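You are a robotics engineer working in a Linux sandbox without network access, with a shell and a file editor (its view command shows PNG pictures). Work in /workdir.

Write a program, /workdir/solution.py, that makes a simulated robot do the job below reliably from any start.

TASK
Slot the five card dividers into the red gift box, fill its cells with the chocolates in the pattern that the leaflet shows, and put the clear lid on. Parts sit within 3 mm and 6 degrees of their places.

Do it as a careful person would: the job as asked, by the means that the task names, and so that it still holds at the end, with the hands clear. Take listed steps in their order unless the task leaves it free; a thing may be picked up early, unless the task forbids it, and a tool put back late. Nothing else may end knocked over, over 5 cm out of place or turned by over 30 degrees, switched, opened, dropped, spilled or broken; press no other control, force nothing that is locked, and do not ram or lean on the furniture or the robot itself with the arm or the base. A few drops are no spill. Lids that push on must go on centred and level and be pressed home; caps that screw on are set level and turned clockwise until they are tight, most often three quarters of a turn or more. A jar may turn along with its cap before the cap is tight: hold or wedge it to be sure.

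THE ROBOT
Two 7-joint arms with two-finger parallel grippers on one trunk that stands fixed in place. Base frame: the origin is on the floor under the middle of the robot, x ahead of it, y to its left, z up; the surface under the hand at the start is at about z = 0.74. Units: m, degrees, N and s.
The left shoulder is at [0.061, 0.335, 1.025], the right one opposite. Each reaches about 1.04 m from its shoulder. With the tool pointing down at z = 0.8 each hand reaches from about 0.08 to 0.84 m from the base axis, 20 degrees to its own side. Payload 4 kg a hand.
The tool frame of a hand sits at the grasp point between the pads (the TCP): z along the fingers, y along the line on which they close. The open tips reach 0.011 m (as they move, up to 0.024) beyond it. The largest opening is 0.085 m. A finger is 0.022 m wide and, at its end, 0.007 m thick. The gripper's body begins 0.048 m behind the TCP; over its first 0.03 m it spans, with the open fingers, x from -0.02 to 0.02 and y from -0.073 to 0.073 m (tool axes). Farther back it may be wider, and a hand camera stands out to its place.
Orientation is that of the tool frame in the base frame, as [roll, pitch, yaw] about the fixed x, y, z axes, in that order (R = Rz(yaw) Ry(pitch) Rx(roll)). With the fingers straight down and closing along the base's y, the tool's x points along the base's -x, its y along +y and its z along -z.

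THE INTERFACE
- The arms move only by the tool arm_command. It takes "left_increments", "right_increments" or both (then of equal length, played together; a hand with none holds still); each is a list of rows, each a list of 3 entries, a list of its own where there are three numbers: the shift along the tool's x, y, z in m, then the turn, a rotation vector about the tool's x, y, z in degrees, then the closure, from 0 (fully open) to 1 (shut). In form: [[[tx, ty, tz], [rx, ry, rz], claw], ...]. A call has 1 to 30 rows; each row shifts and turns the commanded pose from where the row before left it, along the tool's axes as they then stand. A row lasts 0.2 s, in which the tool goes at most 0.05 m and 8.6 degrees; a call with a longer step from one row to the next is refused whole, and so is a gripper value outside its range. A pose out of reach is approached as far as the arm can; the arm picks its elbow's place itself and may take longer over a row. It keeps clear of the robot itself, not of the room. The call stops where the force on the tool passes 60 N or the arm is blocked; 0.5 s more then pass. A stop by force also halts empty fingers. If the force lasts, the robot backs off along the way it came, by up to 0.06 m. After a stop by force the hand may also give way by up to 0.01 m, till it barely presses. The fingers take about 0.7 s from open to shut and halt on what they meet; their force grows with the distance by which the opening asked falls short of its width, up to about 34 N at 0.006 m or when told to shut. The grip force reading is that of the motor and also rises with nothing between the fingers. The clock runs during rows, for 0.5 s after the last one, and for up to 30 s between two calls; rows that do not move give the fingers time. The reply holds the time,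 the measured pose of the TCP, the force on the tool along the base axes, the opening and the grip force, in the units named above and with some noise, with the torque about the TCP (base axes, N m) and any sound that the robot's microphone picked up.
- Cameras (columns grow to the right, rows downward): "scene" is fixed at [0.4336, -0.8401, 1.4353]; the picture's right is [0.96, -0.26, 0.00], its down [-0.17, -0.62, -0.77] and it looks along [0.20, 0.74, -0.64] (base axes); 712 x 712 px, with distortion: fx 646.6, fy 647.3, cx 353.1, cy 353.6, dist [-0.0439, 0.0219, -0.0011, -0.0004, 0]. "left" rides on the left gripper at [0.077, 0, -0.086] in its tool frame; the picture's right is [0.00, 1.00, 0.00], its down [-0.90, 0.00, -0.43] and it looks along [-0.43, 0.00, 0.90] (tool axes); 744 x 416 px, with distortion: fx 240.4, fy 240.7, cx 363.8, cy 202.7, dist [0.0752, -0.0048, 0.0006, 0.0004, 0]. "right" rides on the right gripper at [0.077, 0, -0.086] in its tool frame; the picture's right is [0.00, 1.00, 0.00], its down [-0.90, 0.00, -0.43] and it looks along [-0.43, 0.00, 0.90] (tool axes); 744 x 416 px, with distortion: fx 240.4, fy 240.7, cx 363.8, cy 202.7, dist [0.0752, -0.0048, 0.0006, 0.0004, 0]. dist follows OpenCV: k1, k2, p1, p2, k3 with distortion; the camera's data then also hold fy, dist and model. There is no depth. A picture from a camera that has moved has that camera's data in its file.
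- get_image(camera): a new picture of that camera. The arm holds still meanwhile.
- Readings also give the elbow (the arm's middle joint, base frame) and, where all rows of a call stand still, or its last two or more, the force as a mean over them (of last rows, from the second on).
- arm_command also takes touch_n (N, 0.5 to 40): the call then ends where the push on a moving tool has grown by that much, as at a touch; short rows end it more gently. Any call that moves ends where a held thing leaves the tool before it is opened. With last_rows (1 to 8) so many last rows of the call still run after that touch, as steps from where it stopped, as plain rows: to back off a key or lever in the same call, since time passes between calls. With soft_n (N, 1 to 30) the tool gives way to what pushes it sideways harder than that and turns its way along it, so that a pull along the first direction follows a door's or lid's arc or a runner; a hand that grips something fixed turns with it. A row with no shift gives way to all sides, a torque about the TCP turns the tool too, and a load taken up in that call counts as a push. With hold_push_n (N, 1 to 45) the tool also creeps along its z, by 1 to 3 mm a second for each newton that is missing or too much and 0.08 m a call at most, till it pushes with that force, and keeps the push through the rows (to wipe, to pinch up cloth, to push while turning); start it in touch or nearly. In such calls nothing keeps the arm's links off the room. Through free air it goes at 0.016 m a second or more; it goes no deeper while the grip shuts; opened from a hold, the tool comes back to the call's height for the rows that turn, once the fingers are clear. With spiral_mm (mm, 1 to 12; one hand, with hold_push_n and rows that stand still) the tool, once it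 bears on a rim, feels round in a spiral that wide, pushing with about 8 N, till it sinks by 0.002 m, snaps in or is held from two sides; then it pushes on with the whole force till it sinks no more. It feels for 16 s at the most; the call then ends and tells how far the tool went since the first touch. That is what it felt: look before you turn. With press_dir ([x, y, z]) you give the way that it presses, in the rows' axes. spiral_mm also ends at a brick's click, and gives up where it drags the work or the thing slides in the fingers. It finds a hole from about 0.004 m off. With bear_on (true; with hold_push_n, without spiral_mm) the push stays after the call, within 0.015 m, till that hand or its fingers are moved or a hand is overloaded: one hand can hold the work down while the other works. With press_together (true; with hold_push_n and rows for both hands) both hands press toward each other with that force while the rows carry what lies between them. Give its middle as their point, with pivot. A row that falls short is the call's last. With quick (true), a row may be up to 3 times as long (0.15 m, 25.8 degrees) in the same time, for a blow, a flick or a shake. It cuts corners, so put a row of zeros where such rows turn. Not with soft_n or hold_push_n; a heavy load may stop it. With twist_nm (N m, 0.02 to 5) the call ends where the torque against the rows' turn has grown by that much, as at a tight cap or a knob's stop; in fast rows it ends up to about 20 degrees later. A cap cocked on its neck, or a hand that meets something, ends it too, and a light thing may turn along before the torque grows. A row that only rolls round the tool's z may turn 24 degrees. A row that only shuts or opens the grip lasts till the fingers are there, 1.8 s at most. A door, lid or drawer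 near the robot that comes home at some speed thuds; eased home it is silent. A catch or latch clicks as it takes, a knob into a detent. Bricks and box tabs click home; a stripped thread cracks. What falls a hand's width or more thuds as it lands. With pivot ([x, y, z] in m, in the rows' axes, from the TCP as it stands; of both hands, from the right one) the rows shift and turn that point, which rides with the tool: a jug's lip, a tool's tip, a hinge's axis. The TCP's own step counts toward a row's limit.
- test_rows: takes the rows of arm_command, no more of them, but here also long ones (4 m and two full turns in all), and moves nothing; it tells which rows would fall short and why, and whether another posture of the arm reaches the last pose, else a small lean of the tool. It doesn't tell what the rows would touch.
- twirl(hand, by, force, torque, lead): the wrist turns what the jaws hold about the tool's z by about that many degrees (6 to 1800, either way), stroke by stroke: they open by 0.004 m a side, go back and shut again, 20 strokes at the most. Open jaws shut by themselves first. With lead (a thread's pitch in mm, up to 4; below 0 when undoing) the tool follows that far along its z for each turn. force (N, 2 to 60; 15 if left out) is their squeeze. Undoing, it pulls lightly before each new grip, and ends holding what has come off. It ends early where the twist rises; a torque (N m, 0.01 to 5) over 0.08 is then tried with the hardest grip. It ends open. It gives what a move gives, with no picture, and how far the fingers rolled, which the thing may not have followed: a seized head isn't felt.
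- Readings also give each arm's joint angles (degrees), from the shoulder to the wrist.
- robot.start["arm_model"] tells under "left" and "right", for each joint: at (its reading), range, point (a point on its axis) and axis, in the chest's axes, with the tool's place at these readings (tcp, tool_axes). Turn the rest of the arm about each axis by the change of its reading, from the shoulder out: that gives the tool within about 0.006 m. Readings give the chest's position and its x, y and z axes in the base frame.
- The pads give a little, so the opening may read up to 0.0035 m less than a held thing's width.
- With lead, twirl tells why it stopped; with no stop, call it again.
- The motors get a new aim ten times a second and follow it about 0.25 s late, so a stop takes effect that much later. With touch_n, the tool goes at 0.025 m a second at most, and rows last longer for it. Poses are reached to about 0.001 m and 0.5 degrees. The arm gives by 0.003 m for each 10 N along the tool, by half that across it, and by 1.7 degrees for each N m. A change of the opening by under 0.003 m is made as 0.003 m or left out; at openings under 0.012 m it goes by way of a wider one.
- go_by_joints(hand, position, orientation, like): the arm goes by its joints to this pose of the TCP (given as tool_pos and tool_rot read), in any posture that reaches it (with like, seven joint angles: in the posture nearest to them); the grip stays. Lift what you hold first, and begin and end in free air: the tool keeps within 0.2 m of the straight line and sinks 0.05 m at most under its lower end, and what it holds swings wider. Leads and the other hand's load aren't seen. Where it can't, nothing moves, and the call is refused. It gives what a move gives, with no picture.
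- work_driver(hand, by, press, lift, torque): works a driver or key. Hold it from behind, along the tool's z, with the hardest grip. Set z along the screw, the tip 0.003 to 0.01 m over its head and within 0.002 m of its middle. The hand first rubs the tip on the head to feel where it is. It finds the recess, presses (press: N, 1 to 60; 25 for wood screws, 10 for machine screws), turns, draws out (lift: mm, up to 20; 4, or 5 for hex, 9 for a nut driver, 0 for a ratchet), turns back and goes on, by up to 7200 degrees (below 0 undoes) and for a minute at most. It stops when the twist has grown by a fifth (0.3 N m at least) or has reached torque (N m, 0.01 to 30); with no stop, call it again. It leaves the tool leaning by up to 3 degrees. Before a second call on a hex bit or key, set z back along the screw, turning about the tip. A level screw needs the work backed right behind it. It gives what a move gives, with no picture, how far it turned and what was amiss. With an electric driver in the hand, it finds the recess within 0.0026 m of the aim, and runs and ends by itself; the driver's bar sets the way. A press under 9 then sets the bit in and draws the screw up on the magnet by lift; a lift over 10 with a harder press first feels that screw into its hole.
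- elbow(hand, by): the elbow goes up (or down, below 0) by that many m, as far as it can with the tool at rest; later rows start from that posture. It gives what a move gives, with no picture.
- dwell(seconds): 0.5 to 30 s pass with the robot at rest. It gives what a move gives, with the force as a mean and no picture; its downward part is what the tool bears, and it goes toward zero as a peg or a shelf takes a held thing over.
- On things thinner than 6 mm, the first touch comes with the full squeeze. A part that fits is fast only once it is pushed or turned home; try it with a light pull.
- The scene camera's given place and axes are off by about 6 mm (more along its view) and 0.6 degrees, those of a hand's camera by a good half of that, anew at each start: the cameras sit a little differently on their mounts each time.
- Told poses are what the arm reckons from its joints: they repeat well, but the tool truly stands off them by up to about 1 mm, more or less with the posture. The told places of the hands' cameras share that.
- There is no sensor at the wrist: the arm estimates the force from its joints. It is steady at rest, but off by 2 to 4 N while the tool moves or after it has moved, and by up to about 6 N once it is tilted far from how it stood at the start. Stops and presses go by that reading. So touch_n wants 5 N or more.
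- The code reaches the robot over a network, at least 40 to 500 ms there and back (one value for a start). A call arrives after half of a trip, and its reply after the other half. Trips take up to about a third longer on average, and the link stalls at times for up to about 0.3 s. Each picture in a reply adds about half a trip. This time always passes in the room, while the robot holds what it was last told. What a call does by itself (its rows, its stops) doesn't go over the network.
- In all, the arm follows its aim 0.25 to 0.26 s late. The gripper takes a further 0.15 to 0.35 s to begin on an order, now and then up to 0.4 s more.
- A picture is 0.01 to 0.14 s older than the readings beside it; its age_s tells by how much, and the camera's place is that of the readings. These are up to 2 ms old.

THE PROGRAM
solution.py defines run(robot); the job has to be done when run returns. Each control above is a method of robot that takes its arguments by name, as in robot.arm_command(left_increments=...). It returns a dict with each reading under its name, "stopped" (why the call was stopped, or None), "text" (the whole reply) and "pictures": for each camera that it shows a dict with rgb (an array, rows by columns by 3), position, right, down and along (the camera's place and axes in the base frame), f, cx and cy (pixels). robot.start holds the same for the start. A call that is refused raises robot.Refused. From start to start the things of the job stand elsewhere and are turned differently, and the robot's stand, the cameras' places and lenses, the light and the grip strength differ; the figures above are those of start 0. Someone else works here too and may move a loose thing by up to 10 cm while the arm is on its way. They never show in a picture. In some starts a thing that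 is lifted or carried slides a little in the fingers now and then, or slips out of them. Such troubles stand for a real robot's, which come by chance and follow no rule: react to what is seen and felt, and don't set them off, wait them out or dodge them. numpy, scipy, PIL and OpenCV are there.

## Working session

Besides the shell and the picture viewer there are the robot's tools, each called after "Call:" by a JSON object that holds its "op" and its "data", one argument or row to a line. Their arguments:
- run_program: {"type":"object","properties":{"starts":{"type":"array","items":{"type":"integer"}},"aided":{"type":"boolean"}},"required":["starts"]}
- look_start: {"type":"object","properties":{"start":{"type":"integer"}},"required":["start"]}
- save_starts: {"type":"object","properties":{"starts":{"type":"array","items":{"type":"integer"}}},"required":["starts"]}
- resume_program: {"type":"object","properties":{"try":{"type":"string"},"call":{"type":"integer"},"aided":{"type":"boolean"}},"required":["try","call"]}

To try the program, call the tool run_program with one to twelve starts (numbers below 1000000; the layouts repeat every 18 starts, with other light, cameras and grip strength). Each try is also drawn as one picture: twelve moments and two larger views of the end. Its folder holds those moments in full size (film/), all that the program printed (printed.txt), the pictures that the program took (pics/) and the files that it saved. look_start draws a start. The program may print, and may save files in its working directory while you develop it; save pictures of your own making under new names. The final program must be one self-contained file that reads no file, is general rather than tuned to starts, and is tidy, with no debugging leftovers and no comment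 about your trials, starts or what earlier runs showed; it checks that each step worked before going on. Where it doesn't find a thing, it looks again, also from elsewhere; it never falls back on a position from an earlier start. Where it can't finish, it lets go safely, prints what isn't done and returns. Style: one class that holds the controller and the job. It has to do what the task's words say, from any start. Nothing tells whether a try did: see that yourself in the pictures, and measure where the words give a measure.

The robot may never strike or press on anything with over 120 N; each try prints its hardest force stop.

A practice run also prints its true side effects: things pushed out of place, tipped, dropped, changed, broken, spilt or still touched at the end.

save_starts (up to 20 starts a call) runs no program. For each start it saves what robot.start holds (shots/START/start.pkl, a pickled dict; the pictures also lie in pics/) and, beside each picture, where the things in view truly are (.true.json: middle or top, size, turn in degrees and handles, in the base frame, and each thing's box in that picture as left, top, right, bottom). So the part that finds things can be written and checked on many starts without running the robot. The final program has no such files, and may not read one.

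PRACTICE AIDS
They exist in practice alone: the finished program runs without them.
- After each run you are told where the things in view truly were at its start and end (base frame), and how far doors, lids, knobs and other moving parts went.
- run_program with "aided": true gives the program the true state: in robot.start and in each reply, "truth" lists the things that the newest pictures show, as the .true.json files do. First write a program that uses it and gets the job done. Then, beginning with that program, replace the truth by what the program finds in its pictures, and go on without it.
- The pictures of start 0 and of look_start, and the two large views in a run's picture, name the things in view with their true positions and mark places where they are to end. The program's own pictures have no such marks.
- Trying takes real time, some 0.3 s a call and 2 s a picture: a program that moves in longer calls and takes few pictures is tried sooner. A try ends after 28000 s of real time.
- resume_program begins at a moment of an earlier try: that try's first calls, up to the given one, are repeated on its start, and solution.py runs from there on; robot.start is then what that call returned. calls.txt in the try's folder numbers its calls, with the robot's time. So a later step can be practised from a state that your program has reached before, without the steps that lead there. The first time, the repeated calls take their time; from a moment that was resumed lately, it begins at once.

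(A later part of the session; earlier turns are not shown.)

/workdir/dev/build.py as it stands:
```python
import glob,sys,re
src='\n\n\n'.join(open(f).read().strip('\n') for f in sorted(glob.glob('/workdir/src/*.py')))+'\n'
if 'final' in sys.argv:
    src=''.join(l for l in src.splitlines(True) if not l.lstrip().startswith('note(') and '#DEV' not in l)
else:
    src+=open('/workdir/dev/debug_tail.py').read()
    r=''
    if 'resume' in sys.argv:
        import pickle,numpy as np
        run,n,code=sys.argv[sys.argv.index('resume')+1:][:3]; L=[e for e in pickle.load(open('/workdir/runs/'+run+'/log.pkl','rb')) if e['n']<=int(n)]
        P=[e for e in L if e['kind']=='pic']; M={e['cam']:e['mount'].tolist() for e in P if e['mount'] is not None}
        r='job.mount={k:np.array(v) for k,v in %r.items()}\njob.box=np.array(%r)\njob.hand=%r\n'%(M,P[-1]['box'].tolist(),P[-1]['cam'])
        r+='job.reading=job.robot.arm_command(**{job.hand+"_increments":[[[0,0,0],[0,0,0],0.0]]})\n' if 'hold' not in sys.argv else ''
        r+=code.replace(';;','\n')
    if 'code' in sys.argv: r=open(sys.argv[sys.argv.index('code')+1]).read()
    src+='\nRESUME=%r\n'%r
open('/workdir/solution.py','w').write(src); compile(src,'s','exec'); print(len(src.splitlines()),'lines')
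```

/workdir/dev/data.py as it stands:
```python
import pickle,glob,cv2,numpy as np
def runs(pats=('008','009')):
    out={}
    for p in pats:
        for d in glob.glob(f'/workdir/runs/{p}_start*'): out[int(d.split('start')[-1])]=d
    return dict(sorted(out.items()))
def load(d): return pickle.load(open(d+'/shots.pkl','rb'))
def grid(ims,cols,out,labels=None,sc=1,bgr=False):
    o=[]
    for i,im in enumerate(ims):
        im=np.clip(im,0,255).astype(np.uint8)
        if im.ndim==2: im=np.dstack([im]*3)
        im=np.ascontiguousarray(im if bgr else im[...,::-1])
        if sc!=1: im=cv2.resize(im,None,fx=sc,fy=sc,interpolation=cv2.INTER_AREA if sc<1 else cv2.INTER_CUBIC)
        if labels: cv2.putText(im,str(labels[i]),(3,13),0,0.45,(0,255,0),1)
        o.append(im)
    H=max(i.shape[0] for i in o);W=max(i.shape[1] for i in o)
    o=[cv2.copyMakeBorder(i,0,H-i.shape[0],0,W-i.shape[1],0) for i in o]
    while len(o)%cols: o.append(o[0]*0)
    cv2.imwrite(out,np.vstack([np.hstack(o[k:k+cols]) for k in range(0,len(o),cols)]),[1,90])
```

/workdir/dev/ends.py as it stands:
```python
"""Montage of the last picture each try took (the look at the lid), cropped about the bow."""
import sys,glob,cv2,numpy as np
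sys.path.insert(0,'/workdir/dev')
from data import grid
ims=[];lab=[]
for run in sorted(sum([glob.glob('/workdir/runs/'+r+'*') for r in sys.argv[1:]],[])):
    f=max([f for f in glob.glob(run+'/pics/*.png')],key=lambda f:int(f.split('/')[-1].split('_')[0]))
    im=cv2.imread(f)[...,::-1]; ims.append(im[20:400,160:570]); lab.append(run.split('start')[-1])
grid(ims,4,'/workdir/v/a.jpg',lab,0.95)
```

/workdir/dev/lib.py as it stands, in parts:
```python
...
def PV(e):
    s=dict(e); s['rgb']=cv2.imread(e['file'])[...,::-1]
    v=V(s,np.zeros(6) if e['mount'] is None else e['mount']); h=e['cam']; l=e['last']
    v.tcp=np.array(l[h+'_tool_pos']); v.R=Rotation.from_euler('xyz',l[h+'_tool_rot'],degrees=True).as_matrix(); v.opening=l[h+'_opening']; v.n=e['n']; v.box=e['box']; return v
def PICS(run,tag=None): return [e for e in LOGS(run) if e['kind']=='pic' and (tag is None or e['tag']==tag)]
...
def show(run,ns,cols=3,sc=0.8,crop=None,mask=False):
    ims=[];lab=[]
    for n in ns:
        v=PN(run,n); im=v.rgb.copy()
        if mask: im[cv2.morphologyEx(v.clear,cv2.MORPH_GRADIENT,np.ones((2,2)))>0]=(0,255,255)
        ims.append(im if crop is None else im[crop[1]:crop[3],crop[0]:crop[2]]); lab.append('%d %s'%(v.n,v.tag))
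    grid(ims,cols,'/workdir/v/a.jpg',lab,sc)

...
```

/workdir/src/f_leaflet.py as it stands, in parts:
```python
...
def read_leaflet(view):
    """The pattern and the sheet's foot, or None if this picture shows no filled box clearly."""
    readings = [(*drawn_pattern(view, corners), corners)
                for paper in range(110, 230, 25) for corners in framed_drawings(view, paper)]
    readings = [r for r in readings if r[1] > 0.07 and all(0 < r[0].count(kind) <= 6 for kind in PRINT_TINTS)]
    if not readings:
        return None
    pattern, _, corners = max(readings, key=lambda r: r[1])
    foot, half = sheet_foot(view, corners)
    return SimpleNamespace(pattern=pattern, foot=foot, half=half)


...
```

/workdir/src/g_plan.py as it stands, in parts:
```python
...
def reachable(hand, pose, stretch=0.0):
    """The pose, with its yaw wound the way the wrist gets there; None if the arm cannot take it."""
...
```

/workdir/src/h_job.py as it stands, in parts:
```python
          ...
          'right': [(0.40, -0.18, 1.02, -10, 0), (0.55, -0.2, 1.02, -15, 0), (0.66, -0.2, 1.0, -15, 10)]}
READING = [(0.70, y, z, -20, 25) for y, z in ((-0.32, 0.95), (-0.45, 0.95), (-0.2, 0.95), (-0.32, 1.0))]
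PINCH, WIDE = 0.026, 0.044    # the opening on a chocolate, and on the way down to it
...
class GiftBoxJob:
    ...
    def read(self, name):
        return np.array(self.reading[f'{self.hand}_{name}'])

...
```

```bash
cd /workdir && python - <<'E'
p='src/f_leaflet.py'; s=open(p).read()
s=s.replace("r[1] > 0.07 and","r[1] > 0.135 and"); open(p,'w').write(s)
p='src/h_job.py'; s=open(p).read()
s=s.replace("READING = [(0.70, y, z, -20, 25) for y, z in ((-0.32, 0.95), (-0.45, 0.95), (-0.2, 0.95), (-0.32, 1.0))]",
"READING = [(x, y, z, -20, 25) for x, z in ((0.70, 0.95), (0.74, 0.99)) for y in (-0.32, -0.45, -0.2)]")
open(p,'w').write(s)
E
cd dev && python - <<'E'
from lib import *
for p in READING: print(p, reachable('right',np.array(p,float)))
import collections
F=[]
for run in sorted(glob.glob('/workdir/runs/04[56]*')):
    P=[e for e in PICS(run) if e['cam']=='right' and e['tag']=='read_pattern']
    r=[read_leaflet(PV(e)) for e in P]
    print(run[14:],len(P),[x and (np.round(x.foot,2).tolist(),round(float(x.half),2)) for x in r])
E
```

```text
(0.7, -0.32, 0.95, -20, 25) [  0.7   -0.32   0.95 -20.    25.  ]
(0.7, -0.45, 0.95, -20, 25) None
(0.7, -0.2, 0.95, -20, 25) [  0.7   -0.2    0.95 -20.    25.  ]
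(0.74, -0.32, 0.99, -20, 25) [  0.74  -0.32   0.99 -20.    25.  ]
(0.74, -0.45, 0.99, -20, 25) None
(0.74, -0.2, 0.99, -20, 25) [  0.74  -0.2    0.99 -20.    25.  ]
045_start2010 1 [([0.87, -0.26, 0.74, -90.18], 0.22)]
045_start2011 1 [([0.81, -0.26, 0.74, -92.67], 0.21)]
045_start2012 2 [([0.8, -0.26, 0.74, -91.41], 0.21), ([0.8, -0.31, 0.74, -90.66], 0.16)]
045_start2013 1 [([0.8, -0.27, 0.74, -89.39], 0.21)]
045_start2014 1 [([0.82, -0.19, 0.74, -91.87], 0.19)]
045_start2015 1 [([0.8, -0.21, 0.74, -92.18], 0.2)]
045_start2016 1 [([0.81, -0.35, 0.74, -87.98], 0.25)]
045_start2017 1 [([0.86, -0.25, 0.74, -89.77], 0.21)]
045_start2018 1 [([0.87, -0.26, 0.74, -88.42], 0.21)]
045_start2019 1 [([0.86, -0.23, 0.74, -92.3], 0.21)]
045_start2020 1 [([0.81, -0.2, 0.74, -87.96], 0.19)]
045_start2021 1 [([0.86, -0.33, 0.74, -91.61], 0.21)]
046_start2022 1 [([0.86, -0.24, 0.74, -89.68], 0.21)]
046_start2023 1 [([0.81, -0.31, 0.74, -91.12], 0.21)]
046_start2024 4 [([0.81, -0.42, 0.74, -88.6], 0.21), ([0.81, -0.41, 0.74, -88.05], 0.21), ([0.81, -0.44, 0.74, -87.19], 0.2), ([0.81, -0.42, 0.74, -88.7], 0.21)]
046_start2025 1 [([0.85, -0.38, 0.74, -91.24], 0.22)]
046_start2026 1 [([0.81, -0.29, 0.74, -87.14], 0.21)]
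046_start2027 1 [([0.82, -0.28, 0.74, -89.93], 0.21)]
046_start2028 1 [([0.87, -0.26, 0.74, -90.78], 0.21)]
046_start2029 1 [([0.81, -0.26, 0.74, -93.22], 0.21)]
046_start2030 1 [([0.8, -0.27, 0.74, -90.22], 0.21)]
046_start2031 1 [([0.81, -0.27, 0.74, -90.58], 0.21)]
046_start2032 1 [([0.82, -0.19, 0.74, -91.8], 0.19)]
046_start2033 1 [([0.8, -0.21, 0.74, -91.68], 0.2)]
```

```bash
cd /workdir && sed -i 's/((0.70, 0.95), (0.74, 0.99)) for y in (-0.32, -0.45, -0.2)/((0.70, 0.95), (0.67, 1.0)) for y in (-0.32, -0.42, -0.2)/' src/h_job.py && python dev/build.py
```

```text
1772 lines
```

Call:
{"op": "run_program", "data": {
  "starts": [2024,2027,2031,2034,2035,2036,2037,2038,2039,2040,2041,2042]
}}

```text
start 2024: the program ran to its end; ended at 848 s after 614 calls; force stops 0; side effects: none; picture: runs/047_start2024/film.png
truly, at the start (base frame, m): red gift box middle [0.596, -0.077, 0.751], turned -86.0 degrees; long card divider middle [0.699, 0.245, 0.756], turned -66.0 degrees; long card divider middle [0.64, 0.219, 0.756], turned -66.0 degrees; short card divider middle [0.582, 0.193, 0.756], turned -66.0 degrees; short card divider middle [0.611, 0.206, 0.756], turned -66.0 degrees; short card divider middle [0.67, 0.232, 0.756], turned -66.0 degrees; dark chocolate middle [0.506, -0.391, 0.757], turned -149.0 degrees; dark chocolate middle [0.736, -0.42, 0.752], turned -72.0 degrees; dark chocolate middle [0.472, -0.124, 0.752], turned 51.0 degrees; dark chocolate middle [0.445, -0.39, 0.752], turned 104.0 degrees; raspberry chocolate middle [0.757, -0.357, 0.751], turned 10.0 degrees; raspberry chocolate middle [0.568, -0.466, 0.751], turned -83.0 degrees; raspberry chocolate middle [0.485, -0.212, 0.751], turned -159.0 degrees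; raspberry chocolate middle [0.763, -0.119, 0.751], turned -141.0 degrees; white truffle middle [0.496, -0.442, 0.752], turned -64.0 degrees; white truffle middle [0.676, -0.283, 0.764], turned -37.0 degrees
truly, at the end (base frame, m): red gift box middle [0.595, -0.076, 0.751], turned -85.0 degrees; long card divider middle [0.616, -0.075, 0.752], turned -85.0 degrees; long card divider middle [0.575, -0.078, 0.752], turned -85.0 degrees; short card divider middle [0.592, -0.036, 0.752], turned 5.0 degrees; short card divider middle [0.596, -0.077, 0.752], turned 4.0 degrees; short card divider middle [0.599, -0.117, 0.752], turned 5.0 degrees; dark chocolate middle [0.598, -0.097, 0.756], turned 169.0 degrees; dark chocolate middle [0.63, -0.013, 0.756], turned -43.0 degrees; dark chocolate middle [0.593, -0.057, 0.756], turned 66.0 degrees; dark chocolate middle [0.56, -0.139, 0.756], turned 101.0 degrees; raspberry chocolate middle [0.633, -0.053, 0.755], turned 5.0 degrees; raspberry chocolate middle [0.589, -0.017, 0.755], turned -122.0 degrees; raspberry chocolate middle [0.556, -0.1, 0.755], turned -145.0 degrees; raspberry chocolate middle [0.599, -0.136, 0.755], turned -147.0 degrees; white truffle middle [0.637, -0.093, 0.756], turned -79.0 degrees; white truffle middle [0.553, -0.06, 0.756], turned -36.0 degrees

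start 2027: the program ran to its end; ended at 857 s after 619 calls; force stops 0; side effects: none; picture: runs/047_start2027/film.png
truly, at the start (base frame, m): red gift box middle [0.595, 0.063, 0.751], turned 21.0 degrees; long card divider middle [0.718, 0.292, 0.756], turned -95.0 degrees; long card divider middle [0.655, 0.298, 0.756], turned -95.0 degrees; short card divider middle [0.591, 0.304, 0.756], turned -95.0 degrees; short card divider middle [0.623, 0.301, 0.756], turned -95.0 degrees; short card divider middle [0.686, 0.295, 0.756], turned -95.0 degrees; dark chocolate middle [0.491, -0.232, 0.752], turned 71.0 degrees; dark chocolate middle [0.437, 0.03, 0.752], turned -158.0 degrees; dark chocolate middle [0.615, -0.323, 0.764], turned -116.0 degrees; dark chocolate middle [0.447, -0.136, 0.752], turned -27.0 degrees; raspberry chocolate middle [0.544, -0.087, 0.756], turned 166.0 degrees; raspberry chocolate middle [0.656, -0.417, 0.751], turned 176.0 degrees; raspberry chocolate middle [0.757, -0.243, 0.751], turned -78.0 degrees; raspberry chocolate middle [0.583, -0.409, 0.751], turned -27.0 degrees; white truffle middle [0.665, -0.068, 0.752], turned -166.0 degrees; white truffle middle [0.493, -0.3, 0.752], turned -8.0 degrees
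truly, at the end (base frame, m): red gift box middle [0.595, 0.064, 0.751], turned 21.0 degrees; long card divider middle [0.602, 0.045, 0.752], turned -159.0 degrees; long card divider middle [0.588, 0.082, 0.752], turned -159.0 degrees; short card divider middle [0.595, 0.064, 0.752], turned -69.0 degrees; short card divider middle [0.633, 0.078, 0.752], turned -69.0 degrees; short card divider middle [0.557, 0.049, 0.752], turned -69.0 degrees; dark chocolate middle [0.577, 0.058, 0.756], turned 21.0 degrees; dark chocolate middle [0.613, 0.071, 0.756], turned -171.0 degrees; dark chocolate middle [0.525, 0.078, 0.756], turned -122.0 degrees; dark chocolate middle [0.666, 0.047, 0.756], turned -14.0 degrees; raspberry chocolate middle [0.562, 0.094, 0.755], turned 122.0 degrees; raspberry chocolate middle [0.629, 0.034, 0.755], turned 171.0 degrees; raspberry chocolate middle [0.54, 0.043, 0.755], turned -80.0 degrees; raspberry chocolate middle [0.652, 0.086, 0.755], turned -34.0 degrees; white truffle middle [0.6, 0.108, 0.756], turned -167.0 degrees; white truffle middle [0.591, 0.02, 0.756], turned -36.0 degrees

start 2031: the program ran to its end; ended at 976 s after 761 calls; force stops 0; side effects: none; picture: runs/047_start2031/film.png
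truly, at the start (base frame, m): red gift box middle [0.485, 0.173, 0.751], turned -1.0 degrees; long card divider middle [0.633, 0.414, 0.756], turned -59.0 degrees; long card divider middle [0.579, 0.381, 0.756], turned -59.0 degrees; short card divider middle [0.524, 0.348, 0.756], turned -59.0 degrees; short card divider middle [0.551, 0.365, 0.756], turned -59.0 degrees; short card divider middle [0.606, 0.398, 0.756], turned -59.0 degrees; dark chocolate middle [0.76, -0.105, 0.752], turned -37.0 degrees; dark chocolate middle [0.475, -0.022, 0.752], turned 177.0 degrees; dark chocolate middle [0.556, -0.012, 0.752], turned -58.0 degrees; dark chocolate middle [0.502, -0.101, 0.752], turned -175.0 degrees; raspberry chocolate middle [0.648, -0.01, 0.751], turned -14.0 degrees; raspberry chocolate middle [0.49, -0.143, 0.751], turned -171.0 degrees; raspberry chocolate middle [0.501, -0.329, 0.751], turned -22.0 degrees; raspberry chocolate middle [0.463, -0.212, 0.751], turned 136.0 degrees; white truffle middle [0.694, -0.098, 0.764], turned -23.0 degrees; white truffle middle [0.693, -0.295, 0.764], turned -139.0 degrees
truly, at the end (base frame, m): red gift box middle [0.485, 0.173, 0.751], turned -1.0 degrees; long card divider middle [0.484, 0.153, 0.752], turned -2.0 degrees; long card divider middle [0.485, 0.193, 0.752], turned -2.0 degrees; short card divider middle [0.485, 0.173, 0.752], turned -91.0 degrees; short card divider middle [0.525, 0.172, 0.752], turned -92.0 degrees; short card divider middle [0.444, 0.174, 0.752], turned -92.0 degrees; dark chocolate middle [0.504, 0.172, 0.756], turned -32.0 degrees; dark chocolate middle [0.544, 0.13, 0.756], turned 163.0 degrees; dark chocolate middle [0.466, 0.174, 0.756], turned -60.0 degrees;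 dark chocolate middle [0.427, 0.216, 0.756], turned 148.0 degrees; raspberry chocolate middle [0.545, 0.172, 0.755], turned -8.0 degrees; raspberry chocolate middle [0.466, 0.215, 0.755], turned 150.0 degrees; raspberry chocolate middle [0.505, 0.133, 0.755], turned -34.0 degrees; raspberry chocolate middle [0.425, 0.174, 0.755], turned 142.0 degrees; white truffle middle [0.506, 0.213, 0.756], turned -22.0 degrees; white truffle middle [0.464, 0.135, 0.756], turned -161.0 degrees

start 2034: the program ran to its end; ended at 783 s after 574 calls; force stops 0; side effects: none; picture: runs/047_start2034/film.png
truly, at the start (base frame, m): red gift box middle [0.578, 0.036, 0.751], turned 180.0 degrees; long card divider middle [0.621, 0.327, 0.756], turned -98.0 degrees; long card divider middle [0.558, 0.335, 0.756], turned -98.0 degrees; short card divider middle [0.494, 0.344, 0.756], turned -98.0 degrees; short card divider middle [0.526, 0.34, 0.756], turned -98.0 degrees; short card divider middle [0.589, 0.331, 0.756], turned -98.0 degrees; dark chocolate middle [0.464, -0.36, 0.752], turned 159.0 degrees; dark chocolate middle [0.599, -0.319, 0.764], turned 15.0 degrees; dark chocolate middle [0.741, -0.057, 0.752], turned 70.0 degrees; dark chocolate middle [0.636, -0.22, 0.764], turned 30.0 degrees; raspberry chocolate middle [0.659, -0.368, 0.751], turned -161.0 degrees; raspberry chocolate middle [0.739, -0.319, 0.751], turned -47.0 degrees; raspberry chocolate middle [0.602, -0.398, 0.751], turned 58.0 degrees; raspberry chocolate middle [0.521, -0.313, 0.763], turned -77.0 degrees; white truffle middle [0.759, -0.172, 0.752], turned -136.0 degrees; white truffle middle [0.537, -0.409, 0.752], turned -176.0 degrees
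truly, at the end (base frame, m): red gift box middle [0.579, 0.035, 0.751], turned 180.0 degrees; long card divider middle [0.579, 0.015, 0.752], turned 180.0 degrees; long card divider middle [0.579, 0.056, 0.752], turned 180.0 degrees; short card divider middle [0.538, 0.036, 0.752], turned -90.0 degrees; short card divider middle [0.619, 0.036, 0.752], turned -91.0 degrees; short card divider middle [0.579, 0.035, 0.752], turned -91.0 degrees; dark chocolate middle [0.519, 0.076, 0.756], turned 132.0 degrees; dark chocolate middle [0.559, 0.035, 0.756], turned 21.0 degrees; dark chocolate middle [0.599, 0.034, 0.756], turned 61.0 degrees; dark chocolate middle [0.639, -0.006, 0.756], turned 29.0 degrees; raspberry chocolate middle [0.519, 0.035, 0.755], turned -123.0 degrees; raspberry chocolate middle [0.638, 0.036, 0.755], turned -72.0 degrees; raspberry chocolate middle [0.598, -0.005, 0.755], turned 26.0 degrees; raspberry chocolate middle [0.558, 0.075, 0.755], turned -71.0 degrees; white truffle middle [0.6, 0.075, 0.756], turned -130.0 degrees; white truffle middle [0.559, -0.005, 0.756], turned 170.0 degrees

start 2035: the program ran to its end; ended at 914 s after 658 calls; force stops 0; side effects: none; picture: runs/047_start2035/film.png
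truly, at the start (base frame, m): red gift box middle [0.614, 0.083, 0.751], turned 51.0 degrees; long card divider middle [0.801, 0.337, 0.756], turned -108.0 degrees; long card divider middle [0.74, 0.357, 0.756], turned -108.0 degrees; short card divider middle [0.679, 0.377, 0.756], turned -108.0 degrees; short card divider middle [0.71, 0.367, 0.756], turned -108.0 degrees; short card divider middle [0.77, 0.347, 0.756], turned -108.0 degrees; dark chocolate middle [0.61, -0.15, 0.764], turned -55.0 degrees; dark chocolate middle [0.728, -0.352, 0.752], turned 116.0 degrees; dark chocolate middle [0.54, -0.242, 0.752], turned 12.0 degrees; dark chocolate middle [0.764, 0.0, 0.752], turned -151.0 degrees; raspberry chocolate middle [0.533, -0.178, 0.751], turned 125.0 degrees; raspberry chocolate middle [0.786, -0.174, 0.751], turned 44.0 degrees; raspberry chocolate middle [0.677, -0.142, 0.763], turned -47.0 degrees; raspberry chocolate middle [0.784, -0.09, 0.751], turned -169.0 degrees; white truffle middle [0.677, -0.353, 0.753], turned -117.0 degrees; white truffle middle [0.599, -0.231, 0.764], turned -78.0 degrees
truly, at the end (base frame, m): red gift box middle [0.614, 0.083, 0.751], turned 51.0 degrees; long card divider middle [0.63, 0.07, 0.752], turned -129.0 degrees; long card divider middle [0.598, 0.096, 0.752], turned -129.0 degrees; short card divider middle [0.614, 0.083, 0.752], turned -40.0 degrees; short card divider middle [0.639, 0.114, 0.752], turned -39.0 degrees; short card divider middle [0.589, 0.052, 0.752], turned -39.0 degrees; dark chocolate middle [0.682, 0.104, 0.756], turned -121.0 degrees; dark chocolate middle [0.601, 0.067, 0.756], turned 140.0 degrees; dark chocolate middle [0.545, 0.061, 0.756], turned 52.0 degrees; dark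 chocolate middle [0.627, 0.098, 0.756], turned -115.0 degrees; raspberry chocolate middle [0.576, 0.036, 0.755], turned 140.0 degrees; raspberry chocolate middle [0.651, 0.128, 0.755], turned 41.0 degrees; raspberry chocolate middle [0.571, 0.092, 0.755], turned -34.0 degrees; raspberry chocolate middle [0.657, 0.074, 0.755], turned -156.0 degrees; white truffle middle [0.633, 0.043, 0.756], turned 85.0 degrees; white truffle middle [0.595, 0.124, 0.756], turned -82.0 degrees

start 2036: the program ran to its end; ended at 1051 s after 801 calls; force stops 0; side effects: none; picture: runs/047_start2036/film.png
truly, at the start (base frame, m): red gift box middle [0.643, 0.061, 0.751], turned 1.0 degrees; long card divider middle [0.681, 0.295, 0.756], turned -69.0 degrees; long card divider middle [0.621, 0.272, 0.756], turned -69.0 degrees; short card divider middle [0.562, 0.249, 0.756], turned -69.0 degrees; short card divider middle [0.592, 0.261, 0.756], turned -69.0 degrees; short card divider middle [0.651, 0.284, 0.756], turned -69.0 degrees; dark chocolate middle [0.491, 0.06, 0.752], turned 150.0 degrees; dark chocolate middle [0.502, -0.178, 0.752], turned 83.0 degrees; dark chocolate middle [0.678, -0.257, 0.764], turned -107.0 degrees; dark chocolate middle [0.506, 0.013, 0.752], turned -95.0 degrees; raspberry chocolate middle [0.548, -0.328, 0.751], turned -180.0 degrees; raspberry chocolate middle [0.645, -0.311, 0.763], turned -64.0 degrees; raspberry chocolate middle [0.658, -0.066, 0.753], turned -2.0 degrees; raspberry chocolate middle [0.789, -0.272, 0.751], turned -175.0 degrees; white truffle middle [0.724, -0.079, 0.752], turned 44.0 degrees; white truffle middle [0.781, -0.05, 0.752], turned 42.0 degrees
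truly, at the end (base frame, m): red gift box middle [0.643, 0.061, 0.751], turned 1.0 degrees; long card divider middle [0.644, 0.04, 0.752], turned 1.0 degrees; long card divider middle [0.642, 0.081, 0.752], turned 1.0 degrees; short card divider middle [0.683, 0.061, 0.752], turned -87.0 degrees; short card divider middle [0.643, 0.06, 0.752], turned -89.0 degrees; short card divider middle [0.602, 0.06, 0.752], turned -89.0 degrees; dark chocolate middle [0.702, 0.022, 0.756], turned 149.0 degrees; dark chocolate middle [0.623, 0.059, 0.756], turned 81.0 degrees; dark chocolate middle [0.662, 0.06, 0.756], turned -177.0 degrees; dark chocolate middle [0.581, 0.099, 0.756], turned -89.0 degrees; raspberry chocolate middle [0.582, 0.06, 0.755], turned 180.0 degrees; raspberry chocolate middle [0.702, 0.061, 0.755], turned -90.0 degrees; raspberry chocolate middle [0.621, 0.1, 0.755], turned -89.0 degrees; raspberry chocolate middle [0.663, 0.02, 0.755], turned 142.0 degrees; white truffle middle [0.662, 0.099, 0.756], turned 31.0 degrees; white truffle middle [0.622, 0.021, 0.756], turned 62.0 degrees

start 2037: the program ran to its end; ended at 815 s after 586 calls; force stops 0; side effects: none; picture: runs/047_start2037/film.png
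truly, at the start (base frame, m): red gift box middle [0.625, 0.086, 0.751], turned -91.0 degrees; long card divider middle [0.608, 0.35, 0.756], turned -93.0 degrees; long card divider middle [0.544, 0.354, 0.756], turned -93.0 degrees; short card divider middle [0.48, 0.358, 0.756], turned -93.0 degrees; short card divider middle [0.512, 0.356, 0.756], turned -93.0 degrees; short card divider middle [0.576, 0.352, 0.756], turned -93.0 degrees; dark chocolate middle [0.531, -0.323, 0.752], turned 61.0 degrees; dark chocolate middle [0.549, -0.11, 0.752], turned 143.0 degrees; dark chocolate middle [0.614, 0.209, 0.752], turned 6.0 degrees; dark chocolate middle [0.787, -0.159, 0.752], turned 14.0 degrees; raspberry chocolate middle [0.506, 0.062, 0.751], turned 128.0 degrees; raspberry chocolate middle [0.578, -0.052, 0.763], turned 55.0 degrees; raspberry chocolate middle [0.746, -0.258, 0.763], turned 82.0 degrees; raspberry chocolate middle [0.534, -0.234, 0.751], turned 92.0 degrees; white truffle middle [0.807, -0.041, 0.752], turned -107.0 degrees; white truffle middle [0.713, -0.092, 0.764], turned -85.0 degrees
truly, at the end (base frame, m): red gift box middle [0.626, 0.085, 0.751], turned -90.0 degrees; long card divider middle [0.646, 0.085, 0.752], turned -89.0 degrees; long card divider middle [0.606, 0.084, 0.752], turned -90.0 degrees; short card divider middle [0.626, 0.044, 0.752], turned -178.0 degrees; short card divider middle [0.626, 0.085, 0.752], turned -178.0 degrees; short card divider middle [0.626, 0.125, 0.752], turned -177.0 degrees; dark chocolate middle [0.586, 0.025, 0.756], turned 28.0 degrees; dark chocolate middle [0.627, 0.066, 0.756], turned 95.0 degrees; dark chocolate middle [0.664, 0.145, 0.756], turned -5.0 degrees; dark chocolate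 middle [0.626, 0.103, 0.756], turned 51.0 degrees; raspberry chocolate middle [0.587, 0.065, 0.755], turned 132.0 degrees; raspberry chocolate middle [0.625, 0.144, 0.755], turned 61.0 degrees; raspberry chocolate middle [0.666, 0.104, 0.755], turned 94.0 degrees; raspberry chocolate middle [0.626, 0.024, 0.755], turned 93.0 degrees; white truffle middle [0.667, 0.066, 0.756], turned -146.0 degrees; white truffle middle [0.586, 0.104, 0.756], turned -112.0 degrees

start 2038: the program ran to its end; ended at 772 s after 563 calls; force stops 0; side effects: none; picture: runs/047_start2038/film.png
truly, at the start (base frame, m): red gift box middle [0.584, 0.142, 0.751], turned -89.0 degrees; long card divider middle [0.656, 0.358, 0.756], turned -74.0 degrees; long card divider middle [0.594, 0.341, 0.756], turned -74.0 degrees; short card divider middle [0.533, 0.323, 0.756], turned -74.0 degrees; short card divider middle [0.564, 0.332, 0.756], turned -74.0 degrees; short card divider middle [0.625, 0.349, 0.756], turned -74.0 degrees; dark chocolate middle [0.443, -0.071, 0.752], turned 41.0 degrees; dark chocolate middle [0.583, -0.093, 0.764], turned -108.0 degrees; dark chocolate middle [0.459, 0.223, 0.752], turned -5.0 degrees; dark chocolate middle [0.449, 0.053, 0.752], turned -159.0 degrees; raspberry chocolate middle [0.456, -0.003, 0.751], turned 87.0 degrees; raspberry chocolate middle [0.637, -0.21, 0.763], turned -71.0 degrees; raspberry chocolate middle [0.508, -0.3, 0.751], turned -129.0 degrees; raspberry chocolate middle [0.539, -0.23, 0.763], turned -81.0 degrees; white truffle middle [0.737, -0.095, 0.752], turned -43.0 degrees; white truffle middle [0.508, -0.158, 0.764], turned 65.0 degrees
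truly, at the end (base frame, m): red gift box middle [0.586, 0.14, 0.751], turned -89.0 degrees; long card divider middle [0.606, 0.14, 0.752], turned -89.0 degrees; long card divider middle [0.566, 0.139, 0.752], turned -89.0 degrees; short card divider middle [0.585, 0.18, 0.752], turned 1.0 degrees; short card divider middle [0.585, 0.14, 0.752], turned 1.0 degrees; short card divider middle [0.587, 0.1, 0.752], turned 1.0 degrees; dark chocolate middle [0.547, 0.079, 0.756], turned 30.0 degrees; dark chocolate middle [0.585, 0.16, 0.756], turned -57.0 degrees; dark chocolate middle [0.624, 0.2, 0.756], turned 24.0 degrees; dark chocolate middle [0.586, 0.119, 0.756], turned -163.0 degrees; raspberry chocolate middle [0.586, 0.08, 0.755], turned 86.0 degrees; raspberry chocolate middle [0.583, 0.201, 0.755], turned -31.0 degrees; raspberry chocolate middle [0.624, 0.161, 0.755], turned -132.0 degrees; raspberry chocolate middle [0.545, 0.119, 0.755], turned -90.0 degrees; white truffle middle [0.625, 0.12, 0.756], turned -50.0 degrees; white truffle middle [0.545, 0.158, 0.756], turned 61.0 degrees

start 2039: the program ran to its end; ended at 934 s after 533 calls; force stops 0; side effects: none; picture: runs/047_start2039/film.png
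truly, at the start (base frame, m): red gift box middle [0.508, 0.084, 0.751], turned 135.0 degrees; long card divider middle [0.786, 0.298, 0.756], turned -57.0 degrees; long card divider middle [0.732, 0.264, 0.756], turned -57.0 degrees; short card divider middle [0.678, 0.229, 0.756], turned -57.0 degrees; short card divider middle [0.705, 0.247, 0.756], turned -57.0 degrees; short card divider middle [0.759, 0.281, 0.756], turned -57.0 degrees; dark chocolate middle [0.659, -0.17, 0.764], turned 141.0 degrees; dark chocolate middle [0.486, -0.199, 0.752], turned 105.0 degrees; dark chocolate middle [0.575, -0.177, 0.764], turned -92.0 degrees; dark chocolate middle [0.709, -0.447, 0.752], turned 5.0 degrees; raspberry chocolate middle [0.543, -0.308, 0.751], turned 64.0 degrees; raspberry chocolate middle [0.795, -0.436, 0.751], turned 159.0 degrees; raspberry chocolate middle [0.816, -0.163, 0.751], turned 112.0 degrees; raspberry chocolate middle [0.722, -0.349, 0.763], turned 108.0 degrees; white truffle middle [0.804, -0.292, 0.752], turned -124.0 degrees; white truffle middle [0.794, -0.384, 0.752], turned -146.0 degrees
truly, at the end (base frame, m): red gift box middle [0.508, 0.083, 0.751], turned 135.0 degrees; long card divider middle [0.522, 0.097, 0.752], turned -45.0 degrees; long card divider middle [0.494, 0.069, 0.752], turned -45.0 degrees; short card divider middle [0.508, 0.083, 0.752], turned -135.0 degrees; short card divider middle [0.48, 0.111, 0.752], turned -135.0 degrees; short card divider middle [0.537, 0.055, 0.752], turned -135.0 degrees; dark chocolate middle [0.494, 0.154, 0.756], turned 133.0 degrees; dark chocolate middle [0.522, 0.07, 0.756], turned 68.0 degrees; dark chocolate middle [0.495, 0.096, 0.756], turned -94.0 degrees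; dark chocolate middle [0.523, 0.013, 0.756], turned 44.0 degrees; raspberry chocolate middle [0.494, 0.042, 0.755], turned 80.0 degrees; raspberry chocolate middle [0.521, 0.125, 0.755], turned 164.0 degrees; raspberry chocolate middle [0.465, 0.125, 0.755], turned 153.0 degrees; raspberry chocolate middle [0.551, 0.042, 0.755], turned 133.0 degrees; white truffle middle [0.467, 0.071, 0.756], turned -126.0 degrees; gold praline middle [0.437, 0.096, 0.756], turned 45.0 degrees

start 2040: the program ran to its end; ended at 839 s after 632 calls; force stops 0; side effects: none; picture: runs/047_start2040/film.png
truly, at the start (base frame, m): red gift box middle [0.448, 0.066, 0.751], turned -178.0 degrees; long card divider middle [0.59, 0.315, 0.756], turned -120.0 degrees; long card divider middle [0.535, 0.347, 0.756], turned -120.0 degrees; short card divider middle [0.48, 0.379, 0.756], turned -120.0 degrees; short card divider middle [0.507, 0.363, 0.756], turned -120.0 degrees; short card divider middle [0.563, 0.331, 0.756], turned -120.0 degrees; dark chocolate middle [0.686, 0.187, 0.752], turned -87.0 degrees; dark chocolate middle [0.759, -0.351, 0.752], turned 132.0 degrees; dark chocolate middle [0.817, -0.174, 0.752], turned 141.0 degrees; dark chocolate middle [0.819, -0.058, 0.752], turned 78.0 degrees; raspberry chocolate middle [0.837, -0.003, 0.751], turned 91.0 degrees; raspberry chocolate middle [0.758, -0.01, 0.751], turned 159.0 degrees; raspberry chocolate middle [0.504, -0.275, 0.751], turned 91.0 degrees; raspberry chocolate middle [0.501, -0.209, 0.751], turned 6.0 degrees; white truffle middle [0.739, 0.093, 0.752], turned -13.0 degrees; white truffle middle [0.706, -0.082, 0.764], turned -141.0 degrees
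truly, at the end (base frame, m): red gift box middle [0.448, 0.066, 0.751], turned -178.0 degrees; long card divider middle [0.447, 0.086, 0.752], turned -178.0 degrees; long card divider middle [0.448, 0.046, 0.752], turned -178.0 degrees; short card divider middle [0.488, 0.067, 0.752], turned -89.0 degrees; short card divider middle [0.407, 0.064, 0.752], turned -89.0 degrees; short card divider middle [0.447, 0.066, 0.752], turned -89.0 degrees; dark chocolate middle [0.428, 0.066, 0.756], turned -57.0 degrees; dark chocolate middle [0.388, 0.106, 0.756], turned 109.0 degrees; dark chocolate middle [0.468, 0.068, 0.756], turned 110.0 degrees; dark chocolate middle [0.509, 0.03, 0.756], turned 26.0 degrees; raspberry chocolate middle [0.469, 0.029, 0.755], turned 49.0 degrees; raspberry chocolate middle [0.507, 0.068, 0.755], turned 178.0 degrees; raspberry chocolate middle [0.389, 0.065, 0.755], turned 94.0 degrees; raspberry chocolate middle [0.426, 0.106, 0.755], turned 1.0 degrees; white truffle middle [0.429, 0.027, 0.756], turned 12.0 degrees; white truffle middle [0.466, 0.107, 0.756], turned -175.0 degrees

start 2041: the program ran to its end; ended at 905 s after 709 calls; force stops 0; side effects: none; picture: runs/047_start2041/film.png
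truly, at the start (base frame, m): red gift box middle [0.593, 0.019, 0.751], turned 169.0 degrees; long card divider middle [0.706, 0.334, 0.756], turned -77.0 degrees; long card divider middle [0.644, 0.319, 0.756], turned -77.0 degrees; short card divider middle [0.581, 0.305, 0.756], turned -77.0 degrees; short card divider middle [0.613, 0.312, 0.756], turned -77.0 degrees; short card divider middle [0.675, 0.326, 0.756], turned -77.0 degrees; dark chocolate middle [0.765, -0.11, 0.752], turned -2.0 degrees; dark chocolate middle [0.497, -0.161, 0.752], turned -6.0 degrees; dark chocolate middle [0.605, 0.154, 0.752], turned -12.0 degrees; dark chocolate middle [0.664, -0.155, 0.764], turned -179.0 degrees; raspberry chocolate middle [0.464, -0.286, 0.751], turned 114.0 degrees; raspberry chocolate middle [0.561, -0.242, 0.763], turned -83.0 degrees; raspberry chocolate middle [0.76, -0.299, 0.751], turned 166.0 degrees; raspberry chocolate middle [0.511, -0.375, 0.751], turned -58.0 degrees; white truffle middle [0.668, -0.325, 0.764], turned 167.0 degrees; white truffle middle [0.752, -0.163, 0.752], turned 105.0 degrees
truly, at the end (base frame, m): red gift box middle [0.595, 0.017, 0.751], turned 168.0 degrees; long card divider middle [0.599, 0.037, 0.752], turned -12.0 degrees; long card divider middle [0.591, -0.002, 0.752], turned -12.0 degrees; short card divider middle [0.556, 0.026, 0.752], turned -102.0 degrees; short card divider middle [0.635, 0.009, 0.752], turned -101.0 degrees; dark chocolate middle [0.576, 0.022, 0.756], turned 0.0 degrees; dark chocolate middle [0.646, -0.034, 0.756], turned 25.0 degrees; dark chocolate middle [0.615, 0.012, 0.756], turned -8.0 degrees; dark chocolate middle [0.545, 0.068, 0.756], turned -176.0 degrees; raspberry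 chocolate middle [0.584, 0.06, 0.755], turned 78.0 degrees; raspberry chocolate middle [0.606, -0.026, 0.755], turned -77.0 degrees; raspberry chocolate middle [0.537, 0.029, 0.755], turned 167.0 degrees; raspberry chocolate middle [0.654, 0.005, 0.755], turned -55.0 degrees; white truffle middle [0.624, 0.053, 0.756], turned 149.0 degrees; white truffle middle [0.567, -0.016, 0.756], turned 112.0 degrees; gold praline middle [0.529, -0.01, 0.756], turned -86.0 degrees

start 2042: the program ran to its end; ended at 723 s after 553 calls; force stops 0; side effects: none; picture: runs/047_start2042/film.png
truly, at the start (base frame, m): red gift box middle [0.596, -0.077, 0.751], turned -86.0 degrees; long card divider middle [0.699, 0.245, 0.756], turned -66.0 degrees; long card divider middle [0.64, 0.219, 0.756], turned -66.0 degrees; short card divider middle [0.582, 0.193, 0.756], turned -66.0 degrees; short card divider middle [0.611, 0.206, 0.756], turned -66.0 degrees; short card divider middle [0.67, 0.232, 0.756], turned -66.0 degrees; dark chocolate middle [0.506, -0.391, 0.757], turned -149.0 degrees; dark chocolate middle [0.736, -0.42, 0.752], turned -72.0 degrees; dark chocolate middle [0.472, -0.124, 0.752], turned 51.0 degrees; dark chocolate middle [0.445, -0.39, 0.752], turned 104.0 degrees; raspberry chocolate middle [0.757, -0.357, 0.751], turned 10.0 degrees; raspberry chocolate middle [0.568, -0.466, 0.751], turned -83.0 degrees; raspberry chocolate middle [0.485, -0.212, 0.751], turned -159.0 degrees; raspberry chocolate middle [0.763, -0.119, 0.751], turned -141.0 degrees; white truffle middle [0.496, -0.442, 0.752], turned -64.0 degrees; white truffle middle [0.676, -0.283, 0.764], turned -37.0 degrees
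truly, at the end (base frame, m): red gift box middle [0.596, -0.077, 0.751], turned -86.0 degrees; long card divider middle [0.616, -0.076, 0.752], turned -86.0 degrees; long card divider middle [0.576, -0.079, 0.752], turned -86.0 degrees; short card divider middle [0.593, -0.036, 0.752], turned 5.0 degrees; short card divider middle [0.599, -0.118, 0.752], turned 5.0 degrees; dark chocolate middle [0.562, -0.141, 0.756], turned 166.0 degrees; dark chocolate middle [0.631, -0.016, 0.756], turned -43.0 degrees; dark chocolate middle [0.593, -0.057, 0.756], turned 51.0 degrees; dark chocolate middle [0.598, -0.097, 0.756], turned 114.0 degrees; raspberry chocolate middle [0.634, -0.054, 0.755], turned 5.0 degrees; raspberry chocolate middle [0.591, -0.018, 0.755], turned -121.0 degrees; raspberry chocolate middle [0.558, -0.101, 0.755], turned -145.0 degrees; raspberry chocolate middle [0.6, -0.136, 0.755], turned -146.0 degrees; white truffle middle [0.639, -0.094, 0.756], turned -46.0 degrees; white truffle middle [0.555, -0.061, 0.756], turned -36.0 degrees; gold praline middle [0.64, -0.135, 0.756], turned 62.0 degrees
```

```bash
cd /workdir/dev && python rep4.py 047; cat ../runs/047*/printed.txt; grep -h "held lid" ../runs/047*/notes.txt; python ends.py 047
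```

```text
2024 cells 12 worst 2.1 push 3 lid [0, 0, 0, 1] | 
2027 cells 12 worst 1.6 push 0 lid [0, -1, 1, 2] | 194:G22 412:touch5
2031 cells 12 worst 1.8 push 2 lid [0, 0, 0, 2] | 156:G22 374:SLIP 640:SLIP
2034 cells 12 worst 1.6 push 2 lid [0, -1, 0, 2] | 
2035 cells 12 worst 2.0 push 1 lid [0, 0, 0, 1] | 281:G22 580:touch4
2036 cells 12 worst 2.1 push 8 lid [0, 0, 0, 1] | 712:c3g=g~ 722:G20
2037 cells 12 worst 1.9 push 2 lid [1, 0, 1, 2] | 
2038 cells 12 worst 2.1 push 0 lid [-2, 1, 0, 2] | 
2039 cells 12 worst 1.4 push 0 lid [-1, 1, 0, 2] | 
2040 cells 12 worst 2.1 push 4 lid [-1, -1, 0, 1] | 
2041 cells 12 worst 1.5 push 2 lid [1, 1, 0, 2] | 134:seatsh14 141:seatsh13 176:c0d=N~ 185:G19 404:G22 595:SLIP
2042 cells 12 worst 2.2 push 1 lid [-1, 1, 0, 1] | 
602 held lid [-0.137, 0.168, 0.0, -0.147] True 2.3
610 held lid [-0.359, -0.066, 0.0, -0.001] False -85.8
749 held lid [-0.137, 0.151, 0.0, -0.12] True 1.6
565 held lid [-0.509, 0.353, 0.0, -0.064] True 3.2
649 held lid [-0.816, -0.889, 0.0, 0.051] True 1.2
792 held lid [-0.605, -0.691, 0.0, 0.084] True 1.5
578 held lid [0.031, 0.86, 0.0, -0.2] False 2.1
552 held lid [-0.4, 2.8, 0.0, -0.3] True 3.0
555 held lid [0.002, -0.728, 0.0, -0.009] True 2.6
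524 held lid [-0.463, 1.061, 0.0, -0.169] True 2.0
622 held lid [-0.683, -0.011, 0.0, 0.116] True 2.2
700 held lid [-0.045, -0.067, 0.0, 0.11] True 1.7
540 held lid [-1.485, -0.323, 0.0, -0.001] True 3.2
```

View /workdir/v/a.jpg

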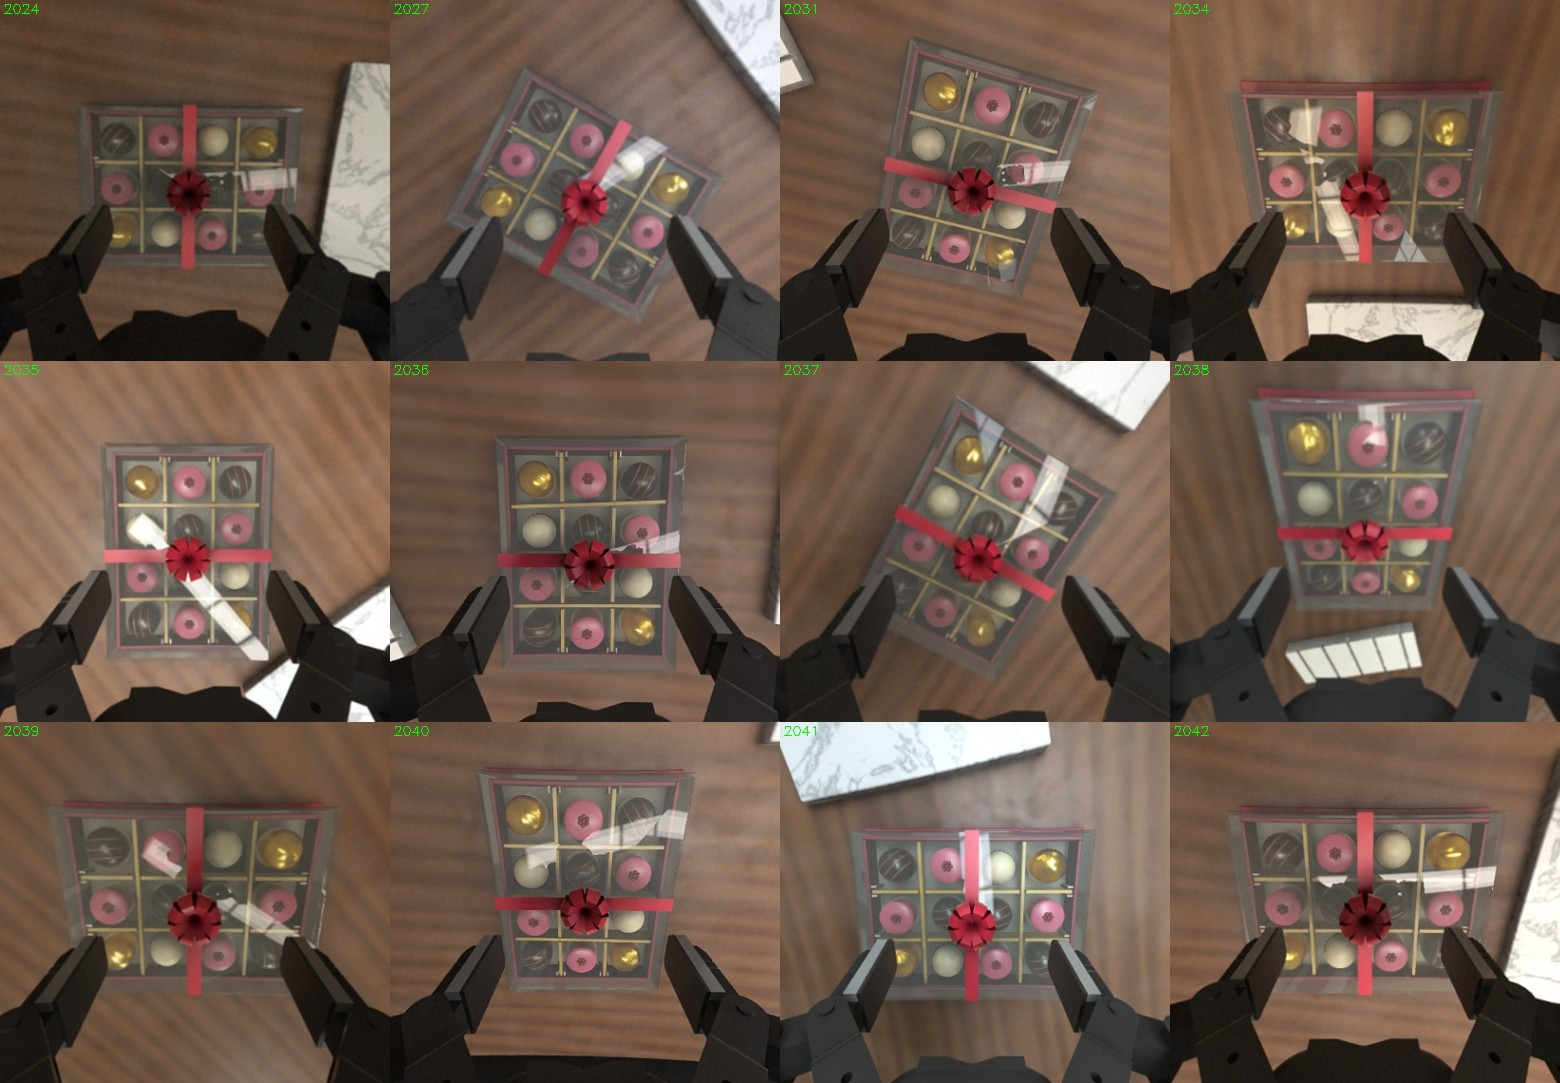

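```bash
cd /workdir/dev && sed -n 1,60p ../runs/047_start2041/notes.txt | awk '$1>100 && $1<215' | cut -c1-170; python - <<'E'
from lib import *
show('047_start2041',[130,146,160,176,187,200],cols=3,sc=1.1,crop=(120,20,620,380))
E
sed -n '/^def cell_content/,/^def /p' ../src/d_choc.py
```

```text
102 held short divider [-0.242, -0.689, 0.0, 0.109] True 3.4
107 seat short divider 6.8 [0.3, -1.2, -0.3]
111 pressed short divider -0.277 [-0.6, 0.2, -1.3]
114 after short divider [-1.088, -0.196, 0.0, -0.629] True 1.4
116 lying short divider [673.3, 325.6, 764.0, 102.4] True 2.6
118 lying short divider [673.5, 326.6, 764.0, 102.5] True 2.7
124 bite short divider 2.4 [0.7, 0.3, 0.8, 102.5, 0.0]
128 held short divider [-0.116, -1.225, 0.0, -0.535] True 1.4
134 seat short divider 14.4 [1.0, 1.2, -0.7]
137 seat short divider 8.8 [-0.4, 1.2, 0.4]
141 seat short divider 13.0 [-0.4, 0.8, -0.2]
145 held short divider [0.7, 1.8, 0.0, -0.1] True 8.6
147 held short divider [-0.301, -0.064, 0.0, -0.006] True 8.6
148 seat short divider 8.7 [-0.7, 1.1, 0.9]
151 seat short divider 8.5 [0.3, 0.8, 2.7]
156 pressed short divider 0.033 [-0.5, 0.2, -0.8]
159 after short divider [-1.23, 0.231, 0.0, 1.224] True 1.5
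176 rim 0.017196417 True False
176 cell 0 dark (None, False) [0.0, 0.0]
185 gripped 18.9 [-0.4, 0.0, 28.6]
190 rim 0.035014868 True True
190 cell 0 dark None None
196 examine dark [0.495, -0.15, 0.757] [497.9, -160.7, 753.5] [0.0, 0.0, 1.0] 0.632
196 grip 0.657 [0.5, -0.2, 0.8, -180.0, 0.0] None
201 gripped 27.2 [0.3, 0.0, 20.3]
206 release 0 [-0.25, 0.429, -0.025, 0.146, -0.2] 0.0
212 cell 0 dark ('dark', np.True_) [-0.348, 0.438]
214 rim 0.04735565 True True
214 cell 5 dark None None
def cell_content(view, cell):
    """The chocolate that a picture from above shows in a cell, or None. The kind of a fallen one is a guess."""
    middle, found = cell + UP * MIDDLE, []
    for kind in ('dark', 'pink', 'gold'):
        (score,), (place,) = match_chocolate([view], kind, middle, [UP], lattice(0.009, 0.00025, LEVEL))
        found.append((score + 0.15 - LEAST_SCORE[kind], kind, place, score))
    margin, kind, place, score = max(found, key=lambda f: f[0])
    if margin < 0:
        kind, (place, rim) = 'white', find_truffle(view, middle)
        if rim < 0.2:
            rgb, away, _ = from_above(view, cell + 0.008 * UP)
            slopes = np.gradient(cv2.GaussianBlur(np.log(rgb + 25), (0, 0), 1.5), axis=(0, 1))
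            plain = np.percentile(np.linalg.norm(slopes, axis=(0, 3))[away < 0.015], 95) < 0.14
            note('rim', rim, plain, cream(rgb[away < 0.008]))
            if plain:
                return None if cream(rgb[away < 0.008]) else SimpleNamespace(kind=None, middle=middle, upright=False)
            return SimpleNamespace(kind=kind, middle=place, upright=False)
    upright = shows_top(view, kind, place)
    if kind == 'gold':
        leaning = match_chocolate([view], kind, place, LEANS[LEANS[:, 2] < 0.8], lattice(0.003, 0.0005, LEVEL))[0]
        note('content', kind, score, leaning.max() - score)
        upright = upright and leaning.max() < score + 0.025
    return SimpleNamespace(kind=kind, middle=place, upright=upright)
```

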